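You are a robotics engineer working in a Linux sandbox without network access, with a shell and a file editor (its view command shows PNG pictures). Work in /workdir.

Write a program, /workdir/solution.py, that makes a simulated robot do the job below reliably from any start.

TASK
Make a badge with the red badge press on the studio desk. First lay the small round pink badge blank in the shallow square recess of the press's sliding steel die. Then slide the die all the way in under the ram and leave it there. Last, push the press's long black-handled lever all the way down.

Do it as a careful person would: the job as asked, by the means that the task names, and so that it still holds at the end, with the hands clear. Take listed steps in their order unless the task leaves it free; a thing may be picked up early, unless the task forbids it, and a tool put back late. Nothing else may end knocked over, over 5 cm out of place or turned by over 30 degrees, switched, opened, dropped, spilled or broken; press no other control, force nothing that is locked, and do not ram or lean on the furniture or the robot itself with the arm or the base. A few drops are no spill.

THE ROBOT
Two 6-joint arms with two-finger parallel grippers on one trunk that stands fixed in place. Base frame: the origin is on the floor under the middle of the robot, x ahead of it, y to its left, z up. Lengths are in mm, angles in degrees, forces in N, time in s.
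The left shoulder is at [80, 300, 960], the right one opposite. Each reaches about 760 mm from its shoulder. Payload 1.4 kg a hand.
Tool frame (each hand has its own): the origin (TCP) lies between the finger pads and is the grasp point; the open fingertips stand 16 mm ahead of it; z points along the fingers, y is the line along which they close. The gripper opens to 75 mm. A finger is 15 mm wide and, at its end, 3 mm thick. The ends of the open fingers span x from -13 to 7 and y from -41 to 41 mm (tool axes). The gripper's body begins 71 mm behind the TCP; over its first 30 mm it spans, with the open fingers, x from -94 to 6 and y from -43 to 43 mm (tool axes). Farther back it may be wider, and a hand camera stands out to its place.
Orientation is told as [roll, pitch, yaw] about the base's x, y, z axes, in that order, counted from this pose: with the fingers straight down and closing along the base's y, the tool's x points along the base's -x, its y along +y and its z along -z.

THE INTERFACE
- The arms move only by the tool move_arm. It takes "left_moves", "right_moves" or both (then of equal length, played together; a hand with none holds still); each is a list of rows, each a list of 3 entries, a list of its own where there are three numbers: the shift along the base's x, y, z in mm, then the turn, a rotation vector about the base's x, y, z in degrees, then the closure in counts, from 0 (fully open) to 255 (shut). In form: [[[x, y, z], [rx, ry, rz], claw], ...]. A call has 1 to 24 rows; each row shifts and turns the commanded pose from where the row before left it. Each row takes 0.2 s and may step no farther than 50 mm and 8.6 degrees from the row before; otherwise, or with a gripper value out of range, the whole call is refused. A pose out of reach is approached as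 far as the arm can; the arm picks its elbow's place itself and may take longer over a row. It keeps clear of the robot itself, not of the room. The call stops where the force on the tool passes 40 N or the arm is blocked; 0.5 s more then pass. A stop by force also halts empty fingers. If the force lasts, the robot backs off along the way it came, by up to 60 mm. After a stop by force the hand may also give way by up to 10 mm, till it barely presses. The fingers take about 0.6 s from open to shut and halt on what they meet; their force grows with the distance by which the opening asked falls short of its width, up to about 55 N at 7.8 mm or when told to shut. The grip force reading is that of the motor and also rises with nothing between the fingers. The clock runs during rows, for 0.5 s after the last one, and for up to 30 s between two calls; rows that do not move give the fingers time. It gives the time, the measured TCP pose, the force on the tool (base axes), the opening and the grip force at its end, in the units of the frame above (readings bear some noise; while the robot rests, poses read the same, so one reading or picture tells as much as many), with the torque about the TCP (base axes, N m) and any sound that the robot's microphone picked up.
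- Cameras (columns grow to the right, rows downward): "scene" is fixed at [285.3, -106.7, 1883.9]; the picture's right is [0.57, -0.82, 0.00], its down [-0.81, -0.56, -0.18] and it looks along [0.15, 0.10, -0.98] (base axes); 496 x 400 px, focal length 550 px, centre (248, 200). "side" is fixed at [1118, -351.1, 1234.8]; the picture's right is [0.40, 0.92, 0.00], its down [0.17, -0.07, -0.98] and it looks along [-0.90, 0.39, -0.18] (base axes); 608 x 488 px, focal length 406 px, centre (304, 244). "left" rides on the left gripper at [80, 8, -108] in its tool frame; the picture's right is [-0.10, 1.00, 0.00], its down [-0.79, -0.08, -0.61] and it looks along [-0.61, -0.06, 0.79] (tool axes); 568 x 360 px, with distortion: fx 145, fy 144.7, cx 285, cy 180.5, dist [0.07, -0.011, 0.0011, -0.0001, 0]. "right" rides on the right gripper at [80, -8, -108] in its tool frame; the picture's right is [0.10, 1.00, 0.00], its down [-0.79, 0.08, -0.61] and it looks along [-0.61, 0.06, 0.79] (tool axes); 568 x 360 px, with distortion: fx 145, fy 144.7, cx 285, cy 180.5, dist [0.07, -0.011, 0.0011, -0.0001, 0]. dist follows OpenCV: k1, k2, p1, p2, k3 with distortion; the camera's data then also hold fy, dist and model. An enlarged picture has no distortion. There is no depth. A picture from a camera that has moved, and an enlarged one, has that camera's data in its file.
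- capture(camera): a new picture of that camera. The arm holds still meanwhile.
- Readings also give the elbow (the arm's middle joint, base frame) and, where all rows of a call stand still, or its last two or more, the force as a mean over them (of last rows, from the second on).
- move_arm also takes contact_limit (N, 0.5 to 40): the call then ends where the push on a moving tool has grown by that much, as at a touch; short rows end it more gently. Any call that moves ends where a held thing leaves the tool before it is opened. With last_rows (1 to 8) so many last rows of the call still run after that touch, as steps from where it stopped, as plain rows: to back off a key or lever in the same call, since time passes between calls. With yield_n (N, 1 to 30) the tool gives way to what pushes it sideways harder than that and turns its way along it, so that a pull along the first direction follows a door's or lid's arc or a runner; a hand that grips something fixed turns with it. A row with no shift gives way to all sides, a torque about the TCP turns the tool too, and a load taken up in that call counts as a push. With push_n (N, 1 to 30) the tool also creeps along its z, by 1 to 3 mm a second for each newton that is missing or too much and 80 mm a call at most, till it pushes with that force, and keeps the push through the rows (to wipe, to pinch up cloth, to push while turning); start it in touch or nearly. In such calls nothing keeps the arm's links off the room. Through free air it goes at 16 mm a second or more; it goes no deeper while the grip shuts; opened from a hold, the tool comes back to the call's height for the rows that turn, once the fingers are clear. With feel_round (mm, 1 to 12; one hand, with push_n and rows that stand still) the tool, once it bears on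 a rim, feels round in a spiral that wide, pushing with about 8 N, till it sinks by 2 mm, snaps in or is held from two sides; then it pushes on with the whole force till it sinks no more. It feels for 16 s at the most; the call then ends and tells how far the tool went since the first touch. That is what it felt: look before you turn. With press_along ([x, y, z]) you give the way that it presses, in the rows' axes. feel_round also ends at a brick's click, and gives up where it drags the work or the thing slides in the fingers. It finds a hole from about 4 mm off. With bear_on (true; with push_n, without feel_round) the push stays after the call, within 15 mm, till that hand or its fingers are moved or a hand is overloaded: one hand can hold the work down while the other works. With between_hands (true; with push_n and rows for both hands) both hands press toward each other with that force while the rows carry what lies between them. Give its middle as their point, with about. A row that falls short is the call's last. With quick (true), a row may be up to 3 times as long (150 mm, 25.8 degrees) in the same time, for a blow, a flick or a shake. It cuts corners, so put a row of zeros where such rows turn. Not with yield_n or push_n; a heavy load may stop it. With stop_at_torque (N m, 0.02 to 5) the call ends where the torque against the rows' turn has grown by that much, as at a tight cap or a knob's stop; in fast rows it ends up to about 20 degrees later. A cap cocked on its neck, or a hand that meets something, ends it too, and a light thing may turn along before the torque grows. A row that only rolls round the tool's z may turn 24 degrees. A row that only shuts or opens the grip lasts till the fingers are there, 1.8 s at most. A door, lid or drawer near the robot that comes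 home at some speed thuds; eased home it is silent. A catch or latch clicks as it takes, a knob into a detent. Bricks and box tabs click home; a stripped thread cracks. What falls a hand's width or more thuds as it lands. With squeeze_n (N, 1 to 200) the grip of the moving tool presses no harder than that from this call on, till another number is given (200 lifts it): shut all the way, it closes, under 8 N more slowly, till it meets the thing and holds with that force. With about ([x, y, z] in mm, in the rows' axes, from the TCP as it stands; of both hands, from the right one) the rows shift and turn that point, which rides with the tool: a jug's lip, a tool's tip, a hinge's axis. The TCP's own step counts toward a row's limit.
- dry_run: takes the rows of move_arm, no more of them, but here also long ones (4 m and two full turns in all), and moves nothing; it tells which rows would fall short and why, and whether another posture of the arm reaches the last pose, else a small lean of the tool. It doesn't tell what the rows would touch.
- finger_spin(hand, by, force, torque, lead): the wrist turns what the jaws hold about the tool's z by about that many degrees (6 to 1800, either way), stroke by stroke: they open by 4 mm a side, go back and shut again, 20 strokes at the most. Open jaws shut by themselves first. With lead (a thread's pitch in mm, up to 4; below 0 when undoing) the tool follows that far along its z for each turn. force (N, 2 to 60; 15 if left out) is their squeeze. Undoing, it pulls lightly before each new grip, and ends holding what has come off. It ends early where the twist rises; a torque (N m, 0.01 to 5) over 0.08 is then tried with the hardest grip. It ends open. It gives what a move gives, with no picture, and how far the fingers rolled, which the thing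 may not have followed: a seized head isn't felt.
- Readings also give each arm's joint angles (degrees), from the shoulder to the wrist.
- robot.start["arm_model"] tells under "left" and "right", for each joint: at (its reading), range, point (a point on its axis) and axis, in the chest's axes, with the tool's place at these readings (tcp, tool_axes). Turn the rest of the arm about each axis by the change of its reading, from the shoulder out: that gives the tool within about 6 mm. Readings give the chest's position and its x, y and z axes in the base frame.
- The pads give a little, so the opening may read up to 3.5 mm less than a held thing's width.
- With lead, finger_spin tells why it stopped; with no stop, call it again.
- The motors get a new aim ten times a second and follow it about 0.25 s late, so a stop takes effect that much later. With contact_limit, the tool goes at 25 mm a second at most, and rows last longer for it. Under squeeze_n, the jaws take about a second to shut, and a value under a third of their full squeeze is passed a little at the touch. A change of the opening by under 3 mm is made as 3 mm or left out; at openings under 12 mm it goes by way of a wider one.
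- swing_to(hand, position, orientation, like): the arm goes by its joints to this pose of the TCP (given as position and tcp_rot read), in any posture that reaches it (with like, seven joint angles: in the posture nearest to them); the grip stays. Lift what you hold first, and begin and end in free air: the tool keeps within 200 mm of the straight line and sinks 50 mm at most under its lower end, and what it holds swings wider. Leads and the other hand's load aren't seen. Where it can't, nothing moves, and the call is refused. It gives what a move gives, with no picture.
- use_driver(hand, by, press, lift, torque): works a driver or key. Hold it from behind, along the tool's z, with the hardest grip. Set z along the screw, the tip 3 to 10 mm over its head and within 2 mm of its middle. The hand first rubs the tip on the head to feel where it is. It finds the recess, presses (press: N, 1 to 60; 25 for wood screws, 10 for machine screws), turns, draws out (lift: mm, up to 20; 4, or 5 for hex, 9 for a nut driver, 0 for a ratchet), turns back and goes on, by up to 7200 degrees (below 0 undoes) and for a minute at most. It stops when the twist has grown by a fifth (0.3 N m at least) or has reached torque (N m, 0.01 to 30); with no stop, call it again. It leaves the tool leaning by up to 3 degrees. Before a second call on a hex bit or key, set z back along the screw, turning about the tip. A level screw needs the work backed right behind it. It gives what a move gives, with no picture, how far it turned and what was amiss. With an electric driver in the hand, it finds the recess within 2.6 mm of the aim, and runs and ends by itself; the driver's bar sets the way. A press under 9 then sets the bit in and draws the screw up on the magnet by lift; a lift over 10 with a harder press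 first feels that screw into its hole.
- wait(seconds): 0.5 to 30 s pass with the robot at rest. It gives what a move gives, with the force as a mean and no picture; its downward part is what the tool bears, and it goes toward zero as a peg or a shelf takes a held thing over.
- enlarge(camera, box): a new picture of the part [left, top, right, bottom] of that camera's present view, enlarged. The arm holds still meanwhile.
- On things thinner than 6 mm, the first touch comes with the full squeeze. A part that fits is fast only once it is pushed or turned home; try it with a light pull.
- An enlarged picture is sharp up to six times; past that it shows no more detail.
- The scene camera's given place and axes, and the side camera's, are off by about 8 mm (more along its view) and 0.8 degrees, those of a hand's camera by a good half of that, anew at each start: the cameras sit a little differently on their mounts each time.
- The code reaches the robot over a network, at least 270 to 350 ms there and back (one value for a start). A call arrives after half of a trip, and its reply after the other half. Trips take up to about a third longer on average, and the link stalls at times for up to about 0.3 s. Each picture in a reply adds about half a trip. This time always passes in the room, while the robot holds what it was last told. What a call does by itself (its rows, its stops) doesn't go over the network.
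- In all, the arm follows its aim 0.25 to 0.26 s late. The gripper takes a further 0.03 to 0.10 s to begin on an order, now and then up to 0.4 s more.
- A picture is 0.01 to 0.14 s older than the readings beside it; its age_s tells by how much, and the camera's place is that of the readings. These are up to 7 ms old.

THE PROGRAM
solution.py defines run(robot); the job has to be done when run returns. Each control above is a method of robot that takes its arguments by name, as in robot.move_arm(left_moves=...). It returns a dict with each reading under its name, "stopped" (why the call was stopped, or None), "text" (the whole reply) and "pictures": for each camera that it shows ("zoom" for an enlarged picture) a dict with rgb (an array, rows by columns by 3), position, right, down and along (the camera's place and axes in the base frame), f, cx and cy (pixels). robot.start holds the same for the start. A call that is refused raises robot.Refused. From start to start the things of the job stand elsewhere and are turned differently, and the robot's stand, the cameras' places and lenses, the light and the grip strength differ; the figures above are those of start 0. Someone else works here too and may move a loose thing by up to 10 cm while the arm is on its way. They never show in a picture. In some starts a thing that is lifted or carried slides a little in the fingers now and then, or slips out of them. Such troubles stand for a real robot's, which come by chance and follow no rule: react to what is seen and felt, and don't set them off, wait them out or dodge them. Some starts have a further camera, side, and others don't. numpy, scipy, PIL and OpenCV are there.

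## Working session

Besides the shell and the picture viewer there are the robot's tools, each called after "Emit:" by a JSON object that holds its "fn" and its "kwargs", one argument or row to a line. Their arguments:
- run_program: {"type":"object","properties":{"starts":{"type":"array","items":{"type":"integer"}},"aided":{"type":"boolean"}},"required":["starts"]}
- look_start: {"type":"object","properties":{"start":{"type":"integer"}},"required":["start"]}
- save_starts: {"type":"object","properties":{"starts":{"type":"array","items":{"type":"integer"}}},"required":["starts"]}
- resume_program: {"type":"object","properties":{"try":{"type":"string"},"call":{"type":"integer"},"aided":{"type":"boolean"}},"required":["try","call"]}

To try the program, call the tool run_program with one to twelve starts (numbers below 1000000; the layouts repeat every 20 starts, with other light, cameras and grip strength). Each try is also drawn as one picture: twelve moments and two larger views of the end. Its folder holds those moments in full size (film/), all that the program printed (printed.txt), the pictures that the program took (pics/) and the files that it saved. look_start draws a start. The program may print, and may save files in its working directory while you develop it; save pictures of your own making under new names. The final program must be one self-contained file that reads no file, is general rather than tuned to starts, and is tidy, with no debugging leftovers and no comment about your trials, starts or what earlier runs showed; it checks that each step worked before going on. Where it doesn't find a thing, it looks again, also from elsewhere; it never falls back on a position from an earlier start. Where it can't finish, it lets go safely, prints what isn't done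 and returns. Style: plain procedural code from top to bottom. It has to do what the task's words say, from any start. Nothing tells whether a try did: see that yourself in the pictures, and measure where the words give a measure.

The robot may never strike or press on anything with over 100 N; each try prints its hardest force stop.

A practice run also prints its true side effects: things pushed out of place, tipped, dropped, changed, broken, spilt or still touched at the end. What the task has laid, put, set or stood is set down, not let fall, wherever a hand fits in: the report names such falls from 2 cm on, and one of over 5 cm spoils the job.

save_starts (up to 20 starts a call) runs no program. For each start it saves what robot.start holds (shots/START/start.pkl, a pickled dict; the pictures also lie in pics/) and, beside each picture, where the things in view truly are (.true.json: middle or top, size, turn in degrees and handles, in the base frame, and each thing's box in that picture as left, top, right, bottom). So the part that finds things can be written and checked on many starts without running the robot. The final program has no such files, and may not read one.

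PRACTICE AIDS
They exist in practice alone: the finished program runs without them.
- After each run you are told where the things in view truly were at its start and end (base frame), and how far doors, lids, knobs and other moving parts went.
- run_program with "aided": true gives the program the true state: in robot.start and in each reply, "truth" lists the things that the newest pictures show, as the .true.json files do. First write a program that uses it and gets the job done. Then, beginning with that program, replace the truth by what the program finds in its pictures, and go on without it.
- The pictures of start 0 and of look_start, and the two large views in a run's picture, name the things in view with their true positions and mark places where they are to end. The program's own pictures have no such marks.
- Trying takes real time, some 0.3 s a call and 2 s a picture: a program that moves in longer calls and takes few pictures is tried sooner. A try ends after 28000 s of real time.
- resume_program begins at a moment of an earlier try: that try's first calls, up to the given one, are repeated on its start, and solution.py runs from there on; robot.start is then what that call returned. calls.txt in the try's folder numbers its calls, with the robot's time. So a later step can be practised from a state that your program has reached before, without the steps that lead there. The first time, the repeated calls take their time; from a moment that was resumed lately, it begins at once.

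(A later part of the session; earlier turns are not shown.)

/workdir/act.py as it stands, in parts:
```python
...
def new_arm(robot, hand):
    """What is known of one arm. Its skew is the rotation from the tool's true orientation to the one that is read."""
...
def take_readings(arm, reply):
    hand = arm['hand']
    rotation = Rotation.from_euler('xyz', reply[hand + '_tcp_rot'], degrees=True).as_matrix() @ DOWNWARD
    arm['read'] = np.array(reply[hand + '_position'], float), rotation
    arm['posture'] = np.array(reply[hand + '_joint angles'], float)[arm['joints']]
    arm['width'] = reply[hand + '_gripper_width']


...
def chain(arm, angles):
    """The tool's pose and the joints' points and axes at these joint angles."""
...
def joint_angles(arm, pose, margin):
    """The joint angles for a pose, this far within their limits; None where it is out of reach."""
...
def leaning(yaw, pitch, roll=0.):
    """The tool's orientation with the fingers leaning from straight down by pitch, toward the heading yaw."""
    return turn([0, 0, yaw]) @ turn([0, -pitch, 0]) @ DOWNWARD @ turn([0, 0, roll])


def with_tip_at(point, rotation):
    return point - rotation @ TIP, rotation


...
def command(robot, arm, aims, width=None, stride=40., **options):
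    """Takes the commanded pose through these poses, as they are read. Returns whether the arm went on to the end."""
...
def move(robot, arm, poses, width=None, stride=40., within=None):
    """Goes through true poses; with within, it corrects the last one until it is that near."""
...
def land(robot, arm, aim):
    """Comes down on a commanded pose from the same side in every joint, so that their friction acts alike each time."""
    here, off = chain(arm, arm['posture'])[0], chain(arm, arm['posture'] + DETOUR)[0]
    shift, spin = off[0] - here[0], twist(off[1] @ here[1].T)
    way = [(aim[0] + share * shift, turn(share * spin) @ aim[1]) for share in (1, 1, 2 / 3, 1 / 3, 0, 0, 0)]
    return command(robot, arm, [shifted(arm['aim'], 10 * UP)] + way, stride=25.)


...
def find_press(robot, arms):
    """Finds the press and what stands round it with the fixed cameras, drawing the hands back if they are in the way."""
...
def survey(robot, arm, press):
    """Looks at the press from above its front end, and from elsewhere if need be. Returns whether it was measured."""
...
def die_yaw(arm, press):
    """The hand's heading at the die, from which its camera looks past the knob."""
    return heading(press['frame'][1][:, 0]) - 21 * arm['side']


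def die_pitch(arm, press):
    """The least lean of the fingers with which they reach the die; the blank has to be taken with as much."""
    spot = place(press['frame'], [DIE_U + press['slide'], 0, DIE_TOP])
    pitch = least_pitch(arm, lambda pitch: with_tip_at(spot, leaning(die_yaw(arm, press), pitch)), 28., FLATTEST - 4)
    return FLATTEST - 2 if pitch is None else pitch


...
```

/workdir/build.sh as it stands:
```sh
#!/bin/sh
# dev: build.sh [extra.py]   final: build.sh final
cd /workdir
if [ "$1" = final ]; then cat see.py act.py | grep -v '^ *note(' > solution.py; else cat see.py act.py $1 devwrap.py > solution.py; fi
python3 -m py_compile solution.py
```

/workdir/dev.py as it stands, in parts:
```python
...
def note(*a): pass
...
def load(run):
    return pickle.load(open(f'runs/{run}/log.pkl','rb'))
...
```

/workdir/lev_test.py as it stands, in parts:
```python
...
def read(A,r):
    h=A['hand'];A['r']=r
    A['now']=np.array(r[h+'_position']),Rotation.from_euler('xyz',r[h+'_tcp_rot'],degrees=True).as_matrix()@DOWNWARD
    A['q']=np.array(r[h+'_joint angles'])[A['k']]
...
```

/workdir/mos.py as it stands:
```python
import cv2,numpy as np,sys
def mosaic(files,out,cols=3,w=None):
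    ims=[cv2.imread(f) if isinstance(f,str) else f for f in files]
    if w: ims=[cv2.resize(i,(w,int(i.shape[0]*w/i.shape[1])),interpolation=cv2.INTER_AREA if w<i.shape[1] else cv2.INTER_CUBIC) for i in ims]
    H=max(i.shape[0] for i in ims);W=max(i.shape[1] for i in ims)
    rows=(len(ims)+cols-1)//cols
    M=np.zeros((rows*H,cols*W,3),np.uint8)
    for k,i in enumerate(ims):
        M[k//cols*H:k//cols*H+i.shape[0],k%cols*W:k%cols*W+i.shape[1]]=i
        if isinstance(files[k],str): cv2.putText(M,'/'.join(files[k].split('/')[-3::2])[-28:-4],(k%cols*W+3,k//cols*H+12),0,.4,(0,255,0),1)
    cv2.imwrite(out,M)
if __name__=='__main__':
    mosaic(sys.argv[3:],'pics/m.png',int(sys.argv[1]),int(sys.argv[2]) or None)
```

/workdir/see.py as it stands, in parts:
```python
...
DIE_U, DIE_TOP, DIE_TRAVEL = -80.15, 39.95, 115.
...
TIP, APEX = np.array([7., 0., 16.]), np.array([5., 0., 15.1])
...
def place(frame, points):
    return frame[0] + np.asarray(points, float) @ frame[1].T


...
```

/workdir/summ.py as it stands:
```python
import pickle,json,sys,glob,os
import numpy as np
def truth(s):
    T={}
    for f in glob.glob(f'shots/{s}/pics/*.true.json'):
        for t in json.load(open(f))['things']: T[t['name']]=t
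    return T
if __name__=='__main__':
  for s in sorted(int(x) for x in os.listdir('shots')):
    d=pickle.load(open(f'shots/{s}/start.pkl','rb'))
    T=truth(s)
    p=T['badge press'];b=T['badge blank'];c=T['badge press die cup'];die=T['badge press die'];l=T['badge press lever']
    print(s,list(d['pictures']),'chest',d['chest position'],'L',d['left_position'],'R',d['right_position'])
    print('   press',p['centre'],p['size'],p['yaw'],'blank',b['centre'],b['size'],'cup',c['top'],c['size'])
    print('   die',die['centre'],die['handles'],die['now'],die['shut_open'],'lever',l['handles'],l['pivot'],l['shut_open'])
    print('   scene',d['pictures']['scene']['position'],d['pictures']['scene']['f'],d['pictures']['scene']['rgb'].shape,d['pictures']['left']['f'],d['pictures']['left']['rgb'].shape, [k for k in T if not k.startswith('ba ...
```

```bash
cd /workdir && grep -E "RES|ROW|STEP|!!|Trace|Error" runs/020_start11/out.txt | sed 's/\(\.[0-9]\)[0-9]\([] ]\)/\1\2/g' | cut -c1-140
```

```text
#11 RES land same mean [3.1 -3.2 6.7 -0.3 0.4 0.3 -0.0 -0.1 -0.0] sd [0.3 0.4 0.6 0.0 0.0 0.3 0.3 0.0 0.0]
#11 ROW   [-0.6 0.5 -3.6 0.0 -0.3 -0.0 0.2 -0.0 -0.0]
#11 ROW   [-0.4 -0.4 -1.0 -0.0 0.0 -0.2 0.1 -0.0 -0.0]
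#11 ROW   [0.4 -0.5 0.2 -0.1 0.0 -0.1 0.2 -0.1 -0.1]
#11 ROW   [-0.2 -0.0 0.7 -0.0 -0.0 0.3 -0.4 -0.0 0.0]
#11 ROW   [0.3 0.3 0.6 0.0 -0.1 0.4 -0.3 0.0 0.0]
#11 ROW   [-0.0 0.6 -0.5 0.0 0.0 -0.2 0.3 0.0 0.0]
#17 RES zero rows mean [2.8 -2.2 5.8 -0.3 0.4 0.0 0.3 -0.1 0.0] sd [0.0 0.1 0.0 0.0 0.0 0.0 0.0 0.0 0.0]
#17 ROW   [0.1 -0.2 0.1 0.0 0.0 0.0 0.0 0.0 0.0]
#17 ROW   [0.0 -0.1 0.1 0.0 0.0 0.0 0.0 0.0 0.0]
#17 ROW   [0.0 -0.1 0.0 0.0 0.0 0.0 0.0 0.0 0.0]
#17 ROW   [0.0 0.0 -0.0 0.0 0.0 -0.0 0.0 0.0 0.0]
#17 ROW   [-0.0 0.1 -0.0 0.0 0.0 -0.0 0.0 0.0 0.0]
#17 ROW   [-0.0 0.1 -0.0 0.0 0.0 -0.0 0.0 0.0 0.0]
#24 RES land random mean [4.5 -2.0 8.0 -0.2 0.2 0.7 0.0 -0.1 0.0] sd [2.2 1.2 4.7 0.0 0.1 0.8 0.4 0.1 0.0]
#24 ROW   [-5.6 -1.2 -5.2 0.0 0.7 -2.3 0.7 -0.0 -0.0]
#24 ROW   [-2.3 -1.8 -6.2 -0.1 -0.0 -1.2 0.8 -0.1 -0.1]
#24 ROW   [0.3 0.5 2.2 -0.0 0.2 -0.0 -0.0 -0.1 -0.0]
#24 ROW   [1.5 1.0 4.0 0.0 0.0 0.6 -0.4 0.1 -0.0]
#24 ROW   [2.3 1.4 3.6 0.1 -0.1 0.7 -0.1 0.1 0.1]
#24 ROW   [-3.6 -1.5 -7.2 -0.0 -0.1 -1.0 0.2 -0.0 0.0]
#24 ROW   [1.7 0.4 3.5 0.0 -0.0 0.8 -0.4 0.0 0.0]
#31 RES j3 mean [4.3 -1.5 9.0 -0.3 0.4 0.7 -0.0 -0.3 0.0] sd [1.1 0.7 2.6 0.0 0.3 0.5 0.4 0.0 0.0]
#31 ROW   [-0.6 1.6 0.9 0.1 0.3 -0.5 0.3 0.0 0.0]
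#31 ROW   [1.7 0.0 4.9 0.0 0.5 -0.2 0.4 0.0 -0.0]
#31 ROW   [0.8 -0.1 0.9 -0.0 -0.1 0.4 -0.2 -0.0 -0.0]
#31 ROW   [-0.4 -0.1 -1.4 -0.0 -0.1 0.0 -0.0 0.0 0.0]
#31 ROW   [0.0 1.5 -0.5 0.1 -0.1 0.1 -0.0 0.1 0.0]
#31 ROW   [-1.8 -0.6 -3.7 -0.0 -0.5 0.6 -0.7 0.0 0.0]
#31 ROW   [-0.3 -0.6 -0.1 -0.1 0.4 -0.9 0.7 -0.1 0.0]
#38 RES j3 back mean [2.4 -0.4 7.4 -0.2 0.7 -0.0 0.1 -0.3 0.1] sd [1.2 0.8 2.0 0.0 0.3 0.8 0.5 0.1 0.0]
#38 ROW   [1.4 -0.7 2.2 -0.0 0.1 0.1 0.1 -0.0 -0.1]
#38 ROW   [1.3 0.9 1.8 0.1 -0.1 0.6 -0.2 0.2 -0.0]
#38 ROW   [2.0 0.2 2.1 -0.0 -0.5 1.4 -0.8 -0.2 -0.0]
#38 ROW   [-1.2 0.4 -1.5 0.0 -0.0 -0.1 -0.0 -0.0 0.0]
#38 ROW   [-0.5 0.5 2.1 0.0 0.7 -1.2 0.7 -0.0 0.0]
#38 ROW   [-0.4 -0.5 -1.9 0.0 -0.0 -0.2 0.2 0.0 -0.0]
#38 ROW   [-1.1 -1.6 -2.6 -0.1 -0.0 -0.4 0.1 0.0 -0.0]
#45 RES sh mean [2.1 -2.5 10.2 -0.2 1.1 -0.3 0.1 -0.0 0.0] sd [0.3 1.0 2.4 0.1 0.3 0.2 0.1 0.0 0.0]
#45 ROW   [0.7 -1.1 -1.7 -0.0 -0.5 0.7 -0.3 0.0 0.0]
#45 ROW   [-0.1 0.2 1.6 0.0 0.1 0.1 -0.2 -0.0 0.0]
#45 ROW   [-0.3 1.0 -0.2 0.1 -0.0 0.0 -0.0 0.0 0.0]
#45 ROW   [-0.4 -2.1 -3.0 -0.2 -0.1 -0.2 0.1 -0.0 -0.0]
#45 ROW   [0.3 0.5 -2.0 0.0 -0.4 0.4 -0.0 0.0 -0.0]
#45 ROW   [0.4 0.3 4.2 0.0 0.6 -0.3 0.2 -0.0 0.0]
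#45 ROW   [0.0 0.0 -0.5 0.0 -0.0 0.0 -0.0 0.0 -0.0]
#47 STEP 0 1 [1.0 0.0 0.0] [-0.6 -0.0 -3.2] [31.4 64.7 48.7 26.0 65.5 -27.0]
#48 STEP 0 1 [2.0 0.0 0.0] [-0.4 -0.1 -4.1] [31.4 64.8 48.6 26.0 65.5 -27.0]
#49 STEP 0 1 [3.0 0.0 0.0] [0.7 0.3 -4.0] [31.4 65.3 47.8 26.4 65.5 -27.0]
#50 STEP 0 1 [4.0 0.0 0.0] [2.1 0.5 -3.8] [31.4 65.7 46.8 26.9 65.5 -27.0]
#51 STEP 0 1 [5.0 0.0 0.0] [3.2 0.9 -4.7] [31.4 66.4 45.8 27.3 65.5 -27.0]
#52 STEP 0 1 [6.0 0.0 0.0] [3.3 0.8 -4.4] [31.4 66.4 45.7 27.4 65.5 -27.0]
#53 STEP 0 1 [7.0 0.0 0.0] [3.3 0.8 -4.4] [31.4 66.4 45.7 27.4 65.5 -27.0]
#54 STEP 0 1 [8.0 0.0 0.0] [4.9 0.7 -4.5] [31.5 67.0 44.4 28.0 65.5 -27.0]
#55 STEP 0 -1 [7.0 0.0 0.0] [4.9 1.4 -4.5] [31.4 67.0 44.5 28.0 65.5 -27.0]
#56 STEP 0 -1 [6.0 0.0 0.0] [4.9 1.2 -4.4] [31.4 67.0 44.5 28.0 65.5 -27.0]
#57 STEP 0 -1 [5.0 0.0 0.0] [1.6 0.9 -10.2] [31.4 66.9 45.8 27.5 65.5 -27.0]
#58 STEP 0 -1 [4.0 0.0 0.0] [0.8 1.0 -11.2] [31.4 66.8 45.9 27.5 65.5 -27.0]
#59 STEP 0 -1 [3.0 0.0 0.0] [-1.8 0.5 -15.2] [31.4 66.8 46.8 27.2 65.5 -27.0]
#60 STEP 0 -1 [2.0 0.0 0.0] [-4.5 -0.1 -18.2] [31.4 66.5 47.8 26.9 65.5 -27.0]
#61 STEP 0 -1 [1.0 0.0 0.0] [-5.3 0.4 -19.9] [31.3 66.5 48.1 26.7 65.5 -27.0]
#62 STEP 0 -1 [0.0 0.0 0.0] [-6.3 0.1 -20.6] [31.3 66.2 48.9 26.3 65.5 -27.0]
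#64 STEP 1 1 [-0.0 1.0 0.0] [-0.1 1.4 0.0] [31.2 64.7 49.8 24.7 65.4 -27.2]
#65 STEP 1 1 [-0.0 2.0 0.0] [-0.2 1.8 -0.1] [31.1 64.7 49.8 24.7 65.4 -27.2]
#66 STEP 1 1 [-0.0 3.0 0.0] [-0.3 2.5 -0.3] [31.1 64.7 49.8 24.7 65.4 -27.2]
#67 STEP 1 1 [-0.0 4.0 0.0] [-2.4 4.4 -1.5] [30.8 64.8 49.6 25.3 65.2 -27.3]
#68 STEP 1 1 [-0.0 5.0 0.0] [-2.8 5.6 -0.7] [30.7 64.9 49.3 25.8 65.2 -27.3]
#69 STEP 1 1 [-0.0 6.0 0.0] [-1.4 6.3 1.6] [30.6 65.0 48.7 26.0 65.2 -27.4]
#70 STEP 1 1 [-0.0 7.0 0.0] [-2.0 7.3 0.8] [30.5 65.1 48.6 26.2 65.2 -27.4]
#71 STEP 1 1 [-0.0 8.0 0.0] [-2.3 8.6 0.8] [30.4 65.1 48.6 26.2 65.2 -27.5]
#72 STEP 1 -1 [-0.0 7.0 0.0] [-2.3 8.5 1.0] [30.5 65.0 48.7 26.1 65.2 -27.5]
#73 STEP 1 -1 [-0.0 6.0 0.0] [-2.6 8.2 0.6] [30.5 65.0 48.8 26.1 65.2 -27.5]
#74 STEP 1 -1 [-0.0 5.0 0.0] [-3.2 6.9 -0.7] [30.6 65.0 49.1 26.0 65.2 -27.4]
#75 STEP 1 -1 [-0.0 4.0 0.0] [-3.8 7.6 -2.0] [30.5 65.0 49.2 26.0 65.2 -27.5]
#76 STEP 1 -1 [-0.0 3.0 0.0] [-4.0 5.2 -2.5] [30.7 64.9 49.5 25.8 65.2 -27.4]
#77 STEP 1 -1 [-0.0 2.0 0.0] [-5.0 4.9 -4.8] [30.7 64.9 49.9 25.6 65.2 -27.4]
#78 STEP 1 -1 [-0.0 1.0 0.0] [-4.9 4.3 -4.9] [30.7 64.9 49.9 25.6 65.2 -27.4]
#79 STEP 1 -1 [0.0 0.0 0.0] [-5.0 4.2 -5.0] [30.8 64.9 49.9 25.6 65.2 -27.4]
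```

```bash
cd /workdir && cat > x_land3.py <<'E'

def run(robot):
    arms = [new_arm(robot, hand) for hand in ('left', 'right')]
    press = find_press(robot, arms); arm = arms[0]
    survey(robot, arm, press)
    rot = leaning(die_yaw(arm, press), die_pitch(arm, press))
    pose = with_tip_at(place(press['frame'], [DIE_U, 0, DIE_TOP + 26]), rot)
    move(robot, arm, [pose], 39); move(robot, arm, [pose])
    base = arm['aim']; rng = np.random.default_rng(0); Rp = press['frame'][1]
    q0 = joint_angles(arm, (base[0], arm['skew'].T @ base[1]), 0.)
    note('q0', q0)
    tool, points, axes = chain(arm, q0)
    J = np.radians(np.cross(axes, place(tool, TIP) - points)).T[:, :4]
    note('J', Rp.T @ J)
    def at(q): return chain(arm, q)[0]
    def rec(q):
        return np.r_[Rp.T @ (place(arm['read'], TIP) - place(at(q), TIP)), q - arm['posture']]
    def report(name, rows):
        rows = np.array(rows)
        note('RES', name, 'mean', rows[1:].mean(0), 'sd', rows[1:].std(0))
        for r in rows: note('ROW  ', r - rows[1:].mean(0))
    def rq(): return q0 + np.r_[np.linalg.pinv(J) @ rng.uniform(-1.5, 1.5, 3), 0, 0]
    rows = []
    for k in range(8):
        q = rq(); land(robot, arm, at(q)); rows.append(rec(q))
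    report('land', rows)
    for name, dq, n in (('B', [1., -2.5, 0, -1.5, 0, 0], 5), ('C', [1., -2.5, -2.5, -2, 0, 0], 5), ('D', [1., -3.5, 2.5, -2, 0, 0], 5), ('E', [1., -2, -2, -2, 0, 0], 12), ('F', [1., -2, 0, 1.5, 0, 0], 5)):
        rows = []; dq = np.array(dq)
        for k in range(8):
            q = rq()
            command(robot, arm, [at(q + dq)] * 3 + [at(q + dq * (1 - (i + 1) / n)) for i in range(n)] + [at(q)] * 2, stride=45.)
            rows.append(rec(q))
        report(name, rows)
    for j, step in ((0, -.05), (1, .05), (3, .2), (3, -.2)):
        dq = np.array([1., -2.5, -2.5, -2 * np.sign(step) if j == 3 else -2, 0, 0]); q = q0.copy()
        command(robot, arm, [at(q + dq)] * 3 + [at(q + dq * (1 - (i + 1) / 5)) for i in range(5)] + [at(q)] * 2, stride=45.)
        r0 = place(arm['read'], TIP)
        for k in range(10):
            q[j] += step; command(robot, arm, [at(q)])
            note('STEP', j, Rp.T @ (place(at(q), TIP) - place(at(q0), TIP)), Rp.T @ (place(arm['read'], TIP) - r0), arm['posture'])
E
./build.sh x_land3.py
```

```text
(no output)
```

Emit:
{"fn": "run_program", "kwargs": {
  "starts": [11],
  "aided": true
}}

```text
start 11: the program ran to its end; ended at 213 s after 97 calls; force stops 0; side effects: badger die was not taken as far as it goes; picture: runs/021_start11/film.png
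truly, at the start (base frame, mm): badge blank middle [628.0, 181.0, 747.0], turned 128.0 degrees; badge press die cup top [573.0, -78.0, 782.0], turned -135.0 degrees; badge press die middle [570.0, -75.0, 774.0], slid to 0.0 (shut 0.0, open 115.0); badge press lever middle [628.0, -133.0, 1084.0], turned to -0.0 degrees (shut 0.0, open 55.0); plectrum middle [425.0, -126.0, 746.0], turned -135.0 degrees; badge press ram middle [654.0, -159.0, 845.0], slid to 0.0 (shut 0.0, open 29.0); badge press middle [629.0, -134.0, 840.0], turned -135.0 degrees
truly, at the end (base frame, mm): badge blank middle [628.0, 181.0, 747.0], turned 128.0 degrees; badge press die cup top [573.0, -78.0, 782.0], turned -135.0 degrees; badge press die middle [570.0, -75.0, 774.0], slid to 0.0 (shut 0.0, open 115.0); badge press lever middle [628.0, -133.0, 1084.0], turned to -0.0 degrees (shut 0.0, open 55.0); badge press ram middle [654.0, -159.0, 845.0], slid to 0.0 (shut 0.0, open 29.0); badge press middle [629.0, -134.0, 840.0], turned -135.0 degrees; plectrum middle [425.0, -126.0, 746.0], turned -135.0 degrees; keyboard pitch wheel middle [822.0, -56.0, 804.0], turned to -0.0 degrees (shut -40.0, open 40.0); keyboard modulation wheel middle [837.0, -71.0, 804.0], turned to -0.0 degrees (shut -40.0, open 40.0); c two key middle [855.0, -93.0, 798.0], slid to -0.0 (shut 0.0, open 9.0); d two key middle [867.0, -116.0, 798.0], slid to -0.0 (shut 0.0, open 9.0); c sharp two key middle [886.0, -81.0, 804.0], slid to -0.0 (shut 0.0, open 9.0); e two key middle [890.0, -129.0, 798.0], slid to -0.0 (shut 0.0, open 9.0); d sharp two key middle [902.0, -98.0, 804.0], slid to -0.0 (shut 0.0, open 9.0); f two key middle [904.0, -143.0, 798.0], slid to -0.0 (shut 0.0, open 9.0); g two key middle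 [917.0, -166.0, 798.0], slid to -0.0 (shut 0.0, open 9.0)
truly, parts that move: badge press die slides from 0 (shut) to 115 (open) mm: 0 at the start, 0 to 0 on the way, 0 at the end; badge press lever turns from 0 (shut) to 55 (open) degrees: -0 at the start, -0 to -0 on the way, -0 at the end; badge press ram slides from 0 (shut) to 29 (open) mm: 0 at the start, 0 to 0 on the way, 0 at the end; keyboard pitch wheel turns from -40 (shut) to 40 (open) degrees: -0 at the start, -0 to -0 on the way, -0 at the end; keyboard modulation wheel turns from -40 (shut) to 40 (open) degrees: -0 at the start, -0 to -0 on the way, -0 at the end; c two key slides from 0 (shut) to 9 (open) mm: -0 at the start, -0 to -0 on the way, -0 at the end; d two key slides from 0 (shut) to 9 (open) mm: -0 at the start, -0 to -0 on the way, -0 at the end; c sharp two key slides from 0 (shut) to 9 (open) mm: -0 at the start, -0 to -0 on the way, -0 at the end
```

```bash
cd /workdir && grep -E "q0| J |RES|STEP|!!|Trace|Error" runs/021_start11/out.txt | sed 's/\(\.[0-9]\)[0-9]\([] ]\)/\1\2/g' | cut -c1-140
```

```text
#5 q0 [31.1 65.1 48.4 26.1 65.7 -26.9]
#5 J [1.6 -2.5 -4.4 -3.7 -10.9 -0.6 -1.0 -0.9 0.0 -10.7 -6.5 -2.2]
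#13 RES land mean [3.4 -3.3 8.2 -0.4 0.6 0.0 0.2 -0.2 -0.0] sd [1.1 0.9 2.9 0.0 0.2 0.5 0.3 0.0 0.0]
#21 RES B mean [2.7 -2.8 8.4 -0.3 0.9 -0.2 0.3 -0.2 0.0] sd [1.0 0.5 1.4 0.0 0.2 0.5 0.3 0.0 0.0]
#29 RES C mean [4.3 -3.3 9.0 -0.4 0.6 0.2 0.2 -0.1 -0.1] sd [1.1 0.6 1.3 0.0 0.4 0.8 0.5 0.1 0.0]
#37 RES D mean [3.2 -2.6 8.7 -0.3 0.8 -0.2 0.5 -0.1 -0.0] sd [0.7 0.5 1.3 0.0 0.2 0.4 0.3 0.0 0.0]
#45 RES E mean [3.1 -2.6 6.6 -0.2 0.5 0.0 0.3 0.0 0.0] sd [0.6 0.5 1.6 0.0 0.1 0.3 0.2 0.1 0.0]
#53 RES F mean [1.6 -2.8 7.2 -0.2 0.5 0.4 -0.5 0.1 0.1] sd [0.9 0.8 1.2 0.0 0.2 0.3 0.2 0.0 0.0]
#55 STEP 0 [-0.0 0.5 -0.0] [0.0 0.6 -0.1] [31.3 65.0 47.7 25.8 65.3 -27.0]
#56 STEP 0 [-0.1 1.1 -0.0] [-0.0 1.2 -0.3] [31.3 65.0 47.8 25.8 65.3 -27.0]
#57 STEP 0 [-0.2 1.6 0.0] [-2.4 1.7 -3.5] [31.2 65.0 48.2 25.9 65.3 -27.0]
#58 STEP 0 [-0.3 2.2 -0.0] [-2.4 1.7 -3.3] [31.2 65.0 48.2 25.8 65.3 -27.0]
#59 STEP 0 [-0.4 2.7 -0.0] [-2.4 1.9 -3.3] [31.2 65.0 48.2 25.8 65.3 -27.0]
#60 STEP 0 [-0.5 3.3 -0.0] [-2.6 2.5 -3.3] [31.1 65.0 48.2 25.8 65.3 -27.0]
#61 STEP 0 [-0.6 3.8 0.0] [-2.7 3.1 -3.4] [31.0 65.0 48.2 25.8 65.3 -27.0]
#62 STEP 0 [-0.6 4.3 -0.0] [-3.3 3.2 -4.3] [31.0 64.9 48.5 25.7 65.3 -27.0]
#63 STEP 0 [-0.7 4.9 -0.0] [-3.3 4.2 -4.5] [31.0 65.0 48.4 25.7 65.3 -27.0]
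#64 STEP 0 [-0.8 5.4 -0.0] [-3.3 4.2 -4.5] [31.0 65.0 48.5 25.7 65.3 -27.0]
#66 STEP 1 [-0.1 -0.0 -0.5] [-0.0 0.0 -0.1] [31.4 64.6 48.2 25.8 65.4 -26.9]
#67 STEP 1 [-0.2 -0.0 -1.0] [-0.3 0.5 -0.9] [31.4 64.7 48.2 25.8 65.4 -26.9]
#68 STEP 1 [-0.3 -0.0 -1.6] [-0.3 0.6 -1.0] [31.4 64.7 48.2 25.8 65.4 -26.9]
#69 STEP 1 [-0.5 -0.1 -2.1] [-0.4 0.8 -1.1] [31.4 64.7 48.3 25.8 65.4 -26.9]
#70 STEP 1 [-0.6 -0.1 -2.6] [-0.6 0.8 -1.4] [31.4 64.7 48.2 25.8 65.4 -27.0]
#71 STEP 1 [-0.7 -0.1 -3.2] [-0.4 0.7 -2.0] [31.3 64.8 48.2 25.8 65.4 -27.0]
#72 STEP 1 [-0.9 -0.2 -3.7] [-3.1 0.4 -6.5] [31.3 65.0 48.6 25.9 65.4 -27.0]
#73 STEP 1 [-1.0 -0.2 -4.2] [-3.6 0.8 -7.1] [31.3 65.0 48.5 26.1 65.4 -27.0]
#74 STEP 1 [-1.1 -0.2 -4.8] [-3.6 0.6 -7.2] [31.3 65.0 48.5 26.1 65.4 -27.0]
#75 STEP 1 [-1.3 -0.3 -5.3] [-3.7 0.7 -7.2] [31.3 65.0 48.5 26.1 65.4 -27.0]
#77 STEP 3 [-0.7 -0.1 -0.4] [-4.3 -0.1 -6.2] [31.3 64.6 48.7 25.9 65.3 -27.2]
#78 STEP 3 [-1.5 -0.3 -0.8] [-5.2 -0.2 -7.1] [31.3 65.0 47.8 27.0 65.3 -27.2]
#79 STEP 3 [-2.2 -0.5 -1.3] [-5.0 -0.1 -6.7] [31.3 65.0 47.8 26.9 65.3 -27.2]
#80 STEP 3 [-3.0 -0.7 -1.7] [-5.0 -0.0 -6.9] [31.3 65.0 47.8 26.9 65.3 -27.2]
#81 STEP 3 [-3.7 -0.9 -2.1] [-6.5 -0.4 -7.9] [31.3 65.1 47.7 27.4 65.3 -27.2]
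#82 STEP 3 [-4.5 -1.0 -2.6] [-8.0 -0.8 -10.0] [31.3 65.0 48.2 27.2 65.3 -27.2]
#83 STEP 3 [-5.2 -1.2 -3.0] [-10.4 -1.1 -13.1] [31.3 65.0 48.8 27.2 65.3 -27.2]
#84 STEP 3 [-6.0 -1.4 -3.4] [-11.8 -1.6 -14.3] [31.3 65.0 48.7 27.6 65.3 -27.2]
#85 STEP 3 [-6.7 -1.6 -3.8] [-11.8 -1.6 -14.1] [31.3 65.0 48.8 27.6 65.3 -27.2]
#86 STEP 3 [-7.5 -1.8 -4.2] [-13.8 -1.9 -14.4] [31.2 65.1 48.5 28.3 65.3 -27.2]
#88 STEP 3 [0.7 0.1 0.4] [-0.3 0.5 -0.9] [31.3 65.0 47.7 26.5 65.3 -27.1]
#89 STEP 3 [1.4 0.3 0.8] [1.4 1.0 0.3] [31.3 64.9 47.8 25.9 65.3 -27.1]
#90 STEP 3 [2.2 0.5 1.3] [1.1 1.5 -0.0] [31.3 65.0 47.8 25.9 65.3 -27.1]
#91 STEP 3 [2.9 0.7 1.7] [1.1 0.5 -0.5] [31.3 65.0 47.8 25.9 65.3 -27.1]
#92 STEP 3 [3.7 0.8 2.2] [2.3 1.8 0.4] [31.3 64.9 47.9 25.5 65.3 -27.1]
#93 STEP 3 [4.4 1.0 2.7] [2.5 1.9 0.3] [31.3 65.0 47.7 25.7 65.3 -27.1]
#94 STEP 3 [5.1 1.2 3.1] [3.7 2.2 1.3] [31.3 65.0 47.8 25.3 65.3 -27.1]
#95 STEP 3 [5.9 1.4 3.6] [3.6 2.3 1.2] [31.2 65.0 47.7 25.3 65.3 -27.1]
#96 STEP 3 [6.6 1.6 4.0] [4.7 2.6 2.0] [31.2 65.0 47.7 25.0 65.3 -27.1]
#97 STEP 3 [7.3 1.7 4.5] [5.6 2.8 2.4] [31.2 65.0 47.8 24.7 65.3 -27.1]
```

```bash
cd /workdir && cat > t26.py <<'E'
from dev import *
for run in sys.argv[1:]:
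    L=load(run)
    class Rb: start=L[0][2]
    arm=new_arm(Rb,'left');last=None
    for i,(n,k,r) in enumerate(L):
        if n=='move_arm' and 'left_moves' in k:
            p,q,w=arm['read'][0],arm['posture'],arm['width']
            take_readings(arm,r)
            m=max(np.abs(np.r_[row[0],row[1]]).max() for row in k['left_moves'])
            if m<.01: print(run[4:],i,len(k['left_moves']),'w',w,arm['width'],'dp',(arm['read'][0]-p).round(1),'dq',(arm['posture']-q).round(1)[:4],'elbow',q[2],'%.4f'%m, 'prev rows',last)
            last=len(k['left_moves'])
E
python3 t26.py 019_start11 019_start8 019_start12 019_start7 016_start2 | cut -c1-130; python3 - <<'E'
import pickle
L=pickle.load(open('/workdir/runs/019_start11/log.pkl','rb'))
print(L[98][2]['text'][:1200]); print(L[101][2]['text'][:900])
E
```

```text
start11 9 2 w 69.8 23.8 dp [-0.7  0.3 -1.9] dq [0.  0.3 0.  0.1] elbow 65.2 0.0000 prev rows 3
start11 11 2 w 23.8 69.8 dp [-0.2 -0.7  0.1] dq [ 0.1 -0.1  0.  -0.1] elbow 65.2 0.0000 prev rows 2
start11 23 1 w 53.8 37.1 dp [0.1 1.2 0. ] dq [-0.1  0.  -0.1  0.3] elbow 84.3 0.0000 prev rows 8
start11 101 1 w 37.1 53.8 dp [-0.6 -0.2 -1.6] dq [ 0.   0.8 -1.5  1.2] elbow 39.1 0.0000 prev rows 9
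start11 102 1 w 53.8 53.8 dp [0. 0. 0.] dq [0. 0. 0. 0.] elbow 37.6 0.0000 prev rows 1
start11 112 1 w 49.9 16.0 dp [0.8 0.6 0.2] dq [ 0.   0.   0.1 -0.1] elbow 51.4 0.0000 prev rows 1
start11 122 3 w 16.0 16.0 dp [0. 0. 0.] dq [0. 0. 0. 0.] elbow 49.4 0.0000 prev rows 3
start11 124 1 w 16.0 49.9 dp [ 0.5  1.5 -1.2] dq [-0.1  0.1  0.   0. ] elbow 50.0 0.0000 prev rows 6
start11 132 1 w 49.9 16.0 dp [-0.1 -1.9 -0.5] dq [ 0.2  0.3 -0.2 -0.4] elbow 45.3 0.0000 prev rows 4
start11 143 1 w 16.0 49.9 dp [ 0.4  1.1 -0.1] dq [-0.1 -0.1  0.   0.1] elbow 51.5 0.0000 prev rows 3
start11 151 1 w 69.8 53.8 dp [ 0.4 -0.5  1.3] dq [ 0.   0.1 -0.3  0.2] elbow 89.2 0.0000 prev rows 3
start8 11 2 w 69.9 24.2 dp [ 1.6 -1.  -0.4] dq [ 0.   0.   0.  -0.4] elbow 77.3 0.0000 prev rows 1
start8 13 2 w 24.2 69.9 dp [0.  0.1 0. ] dq [0.1 0.  0.  0. ] elbow 77.3 0.0000 prev rows 2
start8 30 1 w 53.8 37.5 dp [-1.2  1.  -1.2] dq [-0.2  0.   0.1  0.2] elbow 79.6 0.0000 prev rows 8
start8 64 1 w 37.5 54.5 dp [ 0.3  0.5 -0.1] dq [-0.1  0.   0.   0. ] elbow 49.2 0.0000 prev rows 8
start8 65 1 w 54.5 54.5 dp [ 0.1  0.  -0.1] dq [0. 0. 0. 0.] elbow 49.2 0.0000 prev rows 1
start8 72 1 w 49.7 15.9 dp [-0.6  2.  -4.5] dq [ 0.   0.6 -0.3  0.4] elbow 51.8 0.0000 prev rows 3
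start8 84 1 w 15.6 49.7 dp [ 0.1  0.4 -0.1] dq [-0.1 -0.1  0.1  0. ] elbow 51.0 0.0000 prev rows 5
start8 92 1 w 49.7 15.9 dp [-0.3 -0.1 -2.1] dq [ 0.   0.2  0.3 -0.4] elbow 47.0 0.0000 prev rows 4
start8 103 1 w 15.9 49.9 dp [ 1.5 -1.3  2.7] dq [ 0.   0.1 -0.6  0. ] elbow 51.9 0.0000 prev rows 5
start8 112 1 w 69.7 53.8 dp [0.1 0.1 0.4] dq [0.  0.  0.  0.1] elbow 85.3 0.0000 prev rows 1
start12 11 2 w 69.9 24.0 dp [ 0.3  0.  -0.1] dq [ 0.   0.   0.  -0.1] elbow 91.5 0.0000 prev rows 1
start12 13 2 w 24.0 69.6 dp [-0.1  0.1 -0.1] dq [0. 0. 0. 0.] elbow 91.5 0.0000 prev rows 2
start12 25 1 w 53.7 36.9 dp [-0.2 -1.2 -0.1] dq [ 0.   0.3 -0.5  0.3] elbow 60.5 0.0000 prev rows 8
start12 47 1 w 36.9 54.0 dp [0.4 0.7 0.1] dq [-0.1  0.1 -0.4  0.5] elbow 54.5 0.0000 prev rows 9
start12 48 1 w 54.0 54.0 dp [0. 0. 0.] dq [0. 0. 0. 0.] elbow 54.1 0.0000 prev rows 1
start12 55 1 w 49.8 15.9 dp [-1.4 -0.7 -1. ] dq [ 0.   0.2 -0.1  0.1] elbow 84.6 0.0000 prev rows 2
start12 66 1 w 15.9 49.8 dp [ 5.7 -5.   6.9] dq [-0.1  0.1 -0.1 -2.3] elbow 62.4 0.0000 prev rows 5
start12 76 1 w 69.9 18.0 dp [ 0.2 -0.1 -0.3] dq [-0.1  0.  -0.1  0.2] elbow 49.5 0.0000 prev rows 10
start12 83 1 w 72.0 17.7 dp [0.6 0.2 1. ] dq [-0.1  0.4 -1.3  1.3] elbow 48.7 0.0000 prev rows 9
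start12 90 1 w 72.6 17.7 dp [ 0.4 -0.3  0.7] dq [ 0.   0.5 -0.9  0.6] elbow 48.5 0.0000 prev rows 9
start12 93 1 w 71.7 54.6 dp [-0.2 -0.2 -0.3] dq [0.  0.  0.  0.1] elbow 112.0 0.0000 prev rows 12
start7 11 2 w 70.0 23.8 dp [ 0.4 -0.2 -0.2] dq [ 0.1  0.   0.  -0.1] elbow 85.2 0.0000 prev rows 1
start7 13 2 w 23.8 70.3 dp [ 0.   0.4 -0.4] dq [0.  0.1 0.  0. ] elbow 85.2 0.0000 prev rows 2
start7 18 2 w 70.3 23.8 dp [-0.8  0.2 -0.6] dq [0.1 0.2 0.  0.2] elbow 96.9 0.0000 prev rows 3
start7 20 2 w 23.8 70.3 dp [-0.9 -0.2 -1.5] dq [-0.1  0.2  0.   0. ] elbow 96.9 0.0000 prev rows 2
start7 30 1 w 54.3 37.5 dp [ 0.4  2.6 -0.7] dq [-0.3  0.   0.2 -0.2] elbow 85.4 0.0000 prev rows 8
start7 91 1 w 37.5 54.6 dp [-2.3  2.  -1.7] dq [ 0.   0.2 -0.3  1. ] elbow 58.7 0.0000 prev rows 9
start7 92 1 w 54.6 54.6 dp [0. 0. 0.] dq [ 0.   0.  -0.1  0. ] elbow 58.4 0.0000 prev rows 1
start7 99 1 w 49.6 15.7 dp [0.8 0.  0.3] dq [ 0.  -0.1  0.  -0.1] elbow 76.8 0.0000 prev rows 2
start7 109 3 w 15.7 15.7 dp [0. 0. 0.] dq [0. 0. 0. 0.] elbow 56.7 0.0000 prev rows 4
start7 110 3 w 15.7 15.7 dp [0. 0. 0.] dq [0. 0. 0. 0.] elbow 56.7 0.0000 prev rows 3
start7 112 1 w 15.7 49.8 dp [ 4.  -4.6  4.4] dq [ 0.   0.   0.  -1.8] elbow 57.0 0.0000 prev rows 4
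start7 122 1 w 69.7 17.9 dp [ 1.2 -0.9  3.1] dq [-0.2  0.2 -0.7  0.1] elbow 49.7 0.0000 prev rows 9
start7 129 1 w 71.7 17.9 dp [ 0.5 -0.1  0.4] dq [ 0.   0.3 -0.7  0.5] elbow 47.5 0.0000 prev rows 9
start7 136 1 w 71.7 17.9 dp [ 0.7  0.  -0.5] dq [ 0.   0.4 -0.8  0.7] elbow 48.7 0.0000 prev rows 9
start7 139 1 w 72.5 54.6 dp [-0.5  0.   0.1] dq [ 0.2  0.1  0.2 -0.3] elbow 114.1 0.0000 prev rows 11
start2 8 2 w 70.0 24.2 dp [-0.1  0.1  0. ] dq [0. 0. 0. 0.] elbow 129.9 0.0000 prev rows 2
start2 10 2 w 24.2 69.7 dp [-0.1  0.1 -0.1] dq [0. 0. 0. 0.] elbow 129.9 0.0000 prev rows 2
start2 19 1 w 53.9 37.0 dp [-0.1  0.6 -0.1] dq [0. 0. 0. 0.] elbow 130.6 0.0000 prev rows 8
start2 42 1 w 37.0 53.9 dp [-0.9 -0.1 -0.8] dq [0.  0.1 0.  0.1] elbow 143.2 0.0000 prev rows 8
start2 43 1 w 53.9 53.9 dp [0. 0. 0.] dq [0. 0. 0. 0.] elbow 143.2 0.0000 prev rows 1
start2 50 1 w 49.9 15.8 dp [ 0.4  0.2 -1. ] dq [ 0.1  0.3  0.1 -0.5] elbow 157.6 0.0000 prev rows 1
start2 62 1 w 15.4 50.4 dp [4.9 0.2 4.4] dq [ 0.   0.  -0.1 -1.3] elbow 149.5 0.0000 prev rows 6
start2 68 1 w 70.4 30.4 dp [ 0.4  0.2 -0.8] dq [-0.2  0.1  0.   0. ] elbow 105.6 0.0000 prev rows 8
start2 83 1 w 30.4 71.5 dp [ 0.1 -1.  -0.1] dq [ 0.1  0.   0.  -0.1] elbow 106.6 0.0000 prev rows 5
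clock: 132.5
left_position: [575.0, -77.5, 803.5]
left_tcp_rot: [0.0, -44.2, -66.4]
left_contact_force: [-2.4, 1.1, 1.4]
left_mean force: [-2.68, 0.92, 1.11]
left_ft_torque: [-0.04, 0.0, -0.01]
left_gripper_width: 37.1
left_grasp_force: 13.6
left_joint angles: [31.9, 71.8, 0.0, 39.1, 30.4, 66.7, -26.2]
left_elbow: [290.1, 157.1, 1043.2]
right_position: [288.4, -471.6, 910.0]
right_tcp_rot: [0.3, 0.1, -0.2]
right_contact_force: [0.9, -0.1, -0.1]
right_mean force: [0.84, -0.55, -0.1]
right_ft_torque: [-0.02, 0.0, -0.03]
right_gripper_width: 74.9
right_grasp_force: 0.0
right_joint angles: [-32.4, 13.1, 0.0, 106.0, 61.1, 89.8, -32.2]
right_elbow: [126.8, -343.0, 1217.1]
left joints allow a turn about the tool's z of: [90.0, -140.0]
chest position: [-0.0, -0.0, 959.9]
chest axes: [[1.0, 0.0, 0.0], [0.0, 1.0, 0.0], [0.0, 0.0, 1.0]]
clock: 134.9
left_position: [574.4, -77.7, 801.9]
left_tcp_rot: [-0.6, -43.9, -66.1]
left_contact_force: [-5.6, 3.2, 1.1]
left_mean force: [-7.47, 4.09, 0.96]
left_ft_torque: [-0.05, -0.05, -0.04]
left_gripper_width: 53.8
left_grasp_force: 0.1
left_joint angles: [31.9, 72.6, 0.0, 37.6, 31.6, 66.5, -26.2]
left_elbow: [291.0, 155.9, 1039.1]
right_position: [288.4, -471.6, 910.0]
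right_tcp_rot: [0.3, 0.1, -0.2]
right_contact_force: [0.6, -0.3, 0.9]
right_mean force: [1.27, -0.41, -0.13]
right_ft_torque: [-0.04, -0.01, 0.01]
right_gripper_width: 74.9
right_grasp_force: 0.0
right_joint angles: [-32.4, 13.1, 0.0, 106.0, 61.1, 89.8, -32.2]
right_elbow: [126.8, -343.0, 1217.1]
left joints allow a turn about the tool's z of: [90.0, -140.0]
chest position: [-0.0, -0.0, 959.9]
chest axes: [[1.0, 0.0, 0.0], [0.0, 1.0, 0.0], [0.0, 0.0, 1.0]]
```

```bash
cd /workdir && python3 - <<'E'
s=open('x_land3.py').read()
s=s[:s.index("    rows = []\n    for k in range(8):\n        q = rq(); land")]
s+='''    for name, dq, n, zeros in (('D', [1., -3.5, 2.5, -2, 0, 0], 5, 2), ('E', [1., -2, -2, -2, 0, 0], 12, 2), ('G', [1., -2.5, 1.5, -2, 0, 0], 12, 0), ('H', [1., -1.5, -1.5, -1.5, 0, 0], 3, 0), ('I', [1., -2.5, 1.5, -2, 0, 0], 4, 10)):
        rows = [[], [], []]; dq = np.array(dq)
        for k in range(11):
            q = rq()
            command(robot, arm, [at(q + dq)] * 3 + [at(q + dq * (1 - (i + 1) / n)) for i in range(n)] + [at(q)] * zeros, stride=45.)
            rows[0].append(rec(q))
            for m in (1, 2):
                command(robot, arm, [at(q)]); rows[m].append(rec(q))
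        a = np.array(rows)[:, 1:]
        note('RES', name, 'mean', a[0].mean(0)[:7], 'sd', a[0].std(0)[:7], 'settled sd', a[1].std(0)[:3])
        note('RES   jump1', (a[1] - a[0]).mean(0)[:3], (a[1] - a[0]).std(0)[:3], 'jump2', (a[2] - a[1]).mean(0)[:3], (a[2] - a[1]).std(0)[:3])
'''
open('x_land4.py','w').write(s)
E
./build.sh x_land4.py
```

```text
(no output)
```

Emit:
{"fn": "run_program", "kwargs": {
  "starts": [11],
  "aided": true
}}

```text
start 11: the program ran to its end; ended at 316 s after 170 calls; force stops 0; side effects: badger die was not taken as far as it goes; picture: runs/022_start11/film.png
truly, at the start (base frame, mm): badge blank middle [628.0, 181.0, 747.0], turned 128.0 degrees; badge press die cup top [573.0, -78.0, 782.0], turned -135.0 degrees; badge press die middle [570.0, -75.0, 774.0], slid to 0.0 (shut 0.0, open 115.0); badge press lever middle [628.0, -133.0, 1084.0], turned to -0.0 degrees (shut 0.0, open 55.0); plectrum middle [425.0, -126.0, 746.0], turned -135.0 degrees; badge press ram middle [654.0, -159.0, 845.0], slid to 0.0 (shut 0.0, open 29.0); badge press middle [629.0, -134.0, 840.0], turned -135.0 degrees
truly, at the end (base frame, mm): badge blank middle [628.0, 181.0, 747.0], turned 128.0 degrees; badge press die cup top [573.0, -78.0, 782.0], turned -135.0 degrees; badge press die middle [570.0, -75.0, 774.0], slid to 0.0 (shut 0.0, open 115.0); badge press lever middle [628.0, -133.0, 1084.0], turned to -0.0 degrees (shut 0.0, open 55.0); badge press ram middle [654.0, -159.0, 845.0], slid to 0.0 (shut 0.0, open 29.0); badge press middle [629.0, -134.0, 840.0], turned -135.0 degrees; plectrum middle [425.0, -126.0, 746.0], turned -135.0 degrees; keyboard pitch wheel middle [822.0, -56.0, 804.0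], turned to -0.0 degrees (shut -40.0, open 40.0); keyboard modulation wheel middle [837.0, -71.0, 804.0], turned to -0.0 degrees (shut -40.0, open 40.0); c two key middle [855.0, -93.0, 798.0], slid to -0.0 (shut 0.0, open 9.0); d two key middle [867.0, -116.0, 798.0], slid to -0.0 (shut 0.0, open 9.0); c sharp two key middle [886.0, -81.0, 804.0], slid to -0.0 (shut 0.0, open 9.0); e two key middle [890.0, -129.0, 798.0], slid to -0.0 (shut 0.0, open 9.0); d sharp two key middle [902.0, -98.0, 804.0], slid to -0.0 (shut 0.0, open 9.0); f two key middle [904.0, -143.0, 798.0], slid to -0.0 (shut 0.0, open 9.0); g two key middle [917.0, -166.0, 798.0], slid to -0.0 (shut 0.0, open 9.0)
truly, parts that move: badge press die slides from 0 (shut) to 115 (open) mm: 0 at the start, 0 to 0 on the way, 0 at the end; badge press lever turns from 0 (shut) to 55 (open) degrees: -0 at the start, -0 to -0 on the way, -0 at the end; badge press ram slides from 0 (shut) to 29 (open) mm: 0 at the start, 0 to 0 on the way, 0 at the end; keyboard pitch wheel turns from -40 (shut) to 40 (open) degrees: -0 at the start, -0 to -0 on the way, -0 at the end; keyboard modulation wheel turns from -40 (shut) to 40 (open) degrees: -0 at the start, -0 to -0 on the way, -0 at the end; c two key slides from 0 (shut) to 9 (open) mm: -0 at the start, -0 to -0 on the way, -0 at the end; d two key slides from 0 (shut) to 9 (open) mm: -0 at the start, -0 to -0 on the way, -0 at the end; c sharp two key slides from 0 (shut) to 9 (open) mm: -0 at the start, -0 to -0 on the way, -0 at the end
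```

```bash
cd /workdir && grep -E "q0| J |RES|STEP|!!|Trace|Error" runs/022_start11/out.txt | sed 's/\(\.[0-9]\)[0-9]\([] ]\)/\1\2/g' | cut -c1-150
```

```text
#5 q0 [31.1 65.4 48.0 26.8 65.7 -26.9]
#5 J [1.6 -2.6 -4.4 -3.7 -10.9 -0.6 -1.0 -0.9 0.0 -10.7 -6.5 -2.1]
#38 RES D mean [2.3 -2.2 7.6 -0.3 0.7 -0.0 0.1] sd [0.6 0.5 0.6 0.0 0.2 0.5 0.3] settled sd [0.7 0.5 0.7]
#38 RES   jump1 [-0.0 0.0 -0.0] [0.0 0.0 0.0] jump2 [-0.0 0.0 -0.0] [0.0 0.0 0.0]
#71 RES E mean [2.2 -1.7 6.8 -0.2 0.6 -0.0 0.1] sd [1.2 0.8 2.2 0.0 0.1 0.5 0.3] settled sd [1.2 0.7 2.1]
#71 RES   jump1 [-0.0 0.0 -0.0] [0.0 0.0 0.0] jump2 [-0.0 0.0 -0.0] [0.0 0.0 0.0]
#104 RES G mean [2.4 -2.6 4.3 -0.2 0.3 -0.0 0.3] sd [0.9 0.5 1.3 0.0 0.2 0.3 0.3] settled sd [0.9 0.5 1.4]
#104 RES   jump1 [-0.1 0.1 -0.1] [0.2 0.1 0.3] jump2 [-0.0 0.0 -0.0] [0.0 0.0 0.0]
#137 RES H mean [4.1 -3.4 2.8 -0.3 0.0 0.0 0.8] sd [1.0 0.8 1.5 0.0 0.2 0.5 0.3] settled sd [1.0 0.8 1.8]
#137 RES   jump1 [-0.1 0.0 -0.3] [0.2 0.1 0.4] jump2 [-0.0 0.0 -0.0] [0.0 0.0 0.0]
#170 RES I mean [2.8 -3.5 3.1 -0.2 0.4 -0.5 1.0] sd [1.2 0.8 1.3 0.0 0.3 0.6 0.3] settled sd [1.2 0.8 1.3]
#170 RES   jump1 [-0.0 0.0 -0.0] [0.0 0.0 0.0] jump2 [-0.0 0.0 -0.1] [0.0 0.1 0.2]
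```

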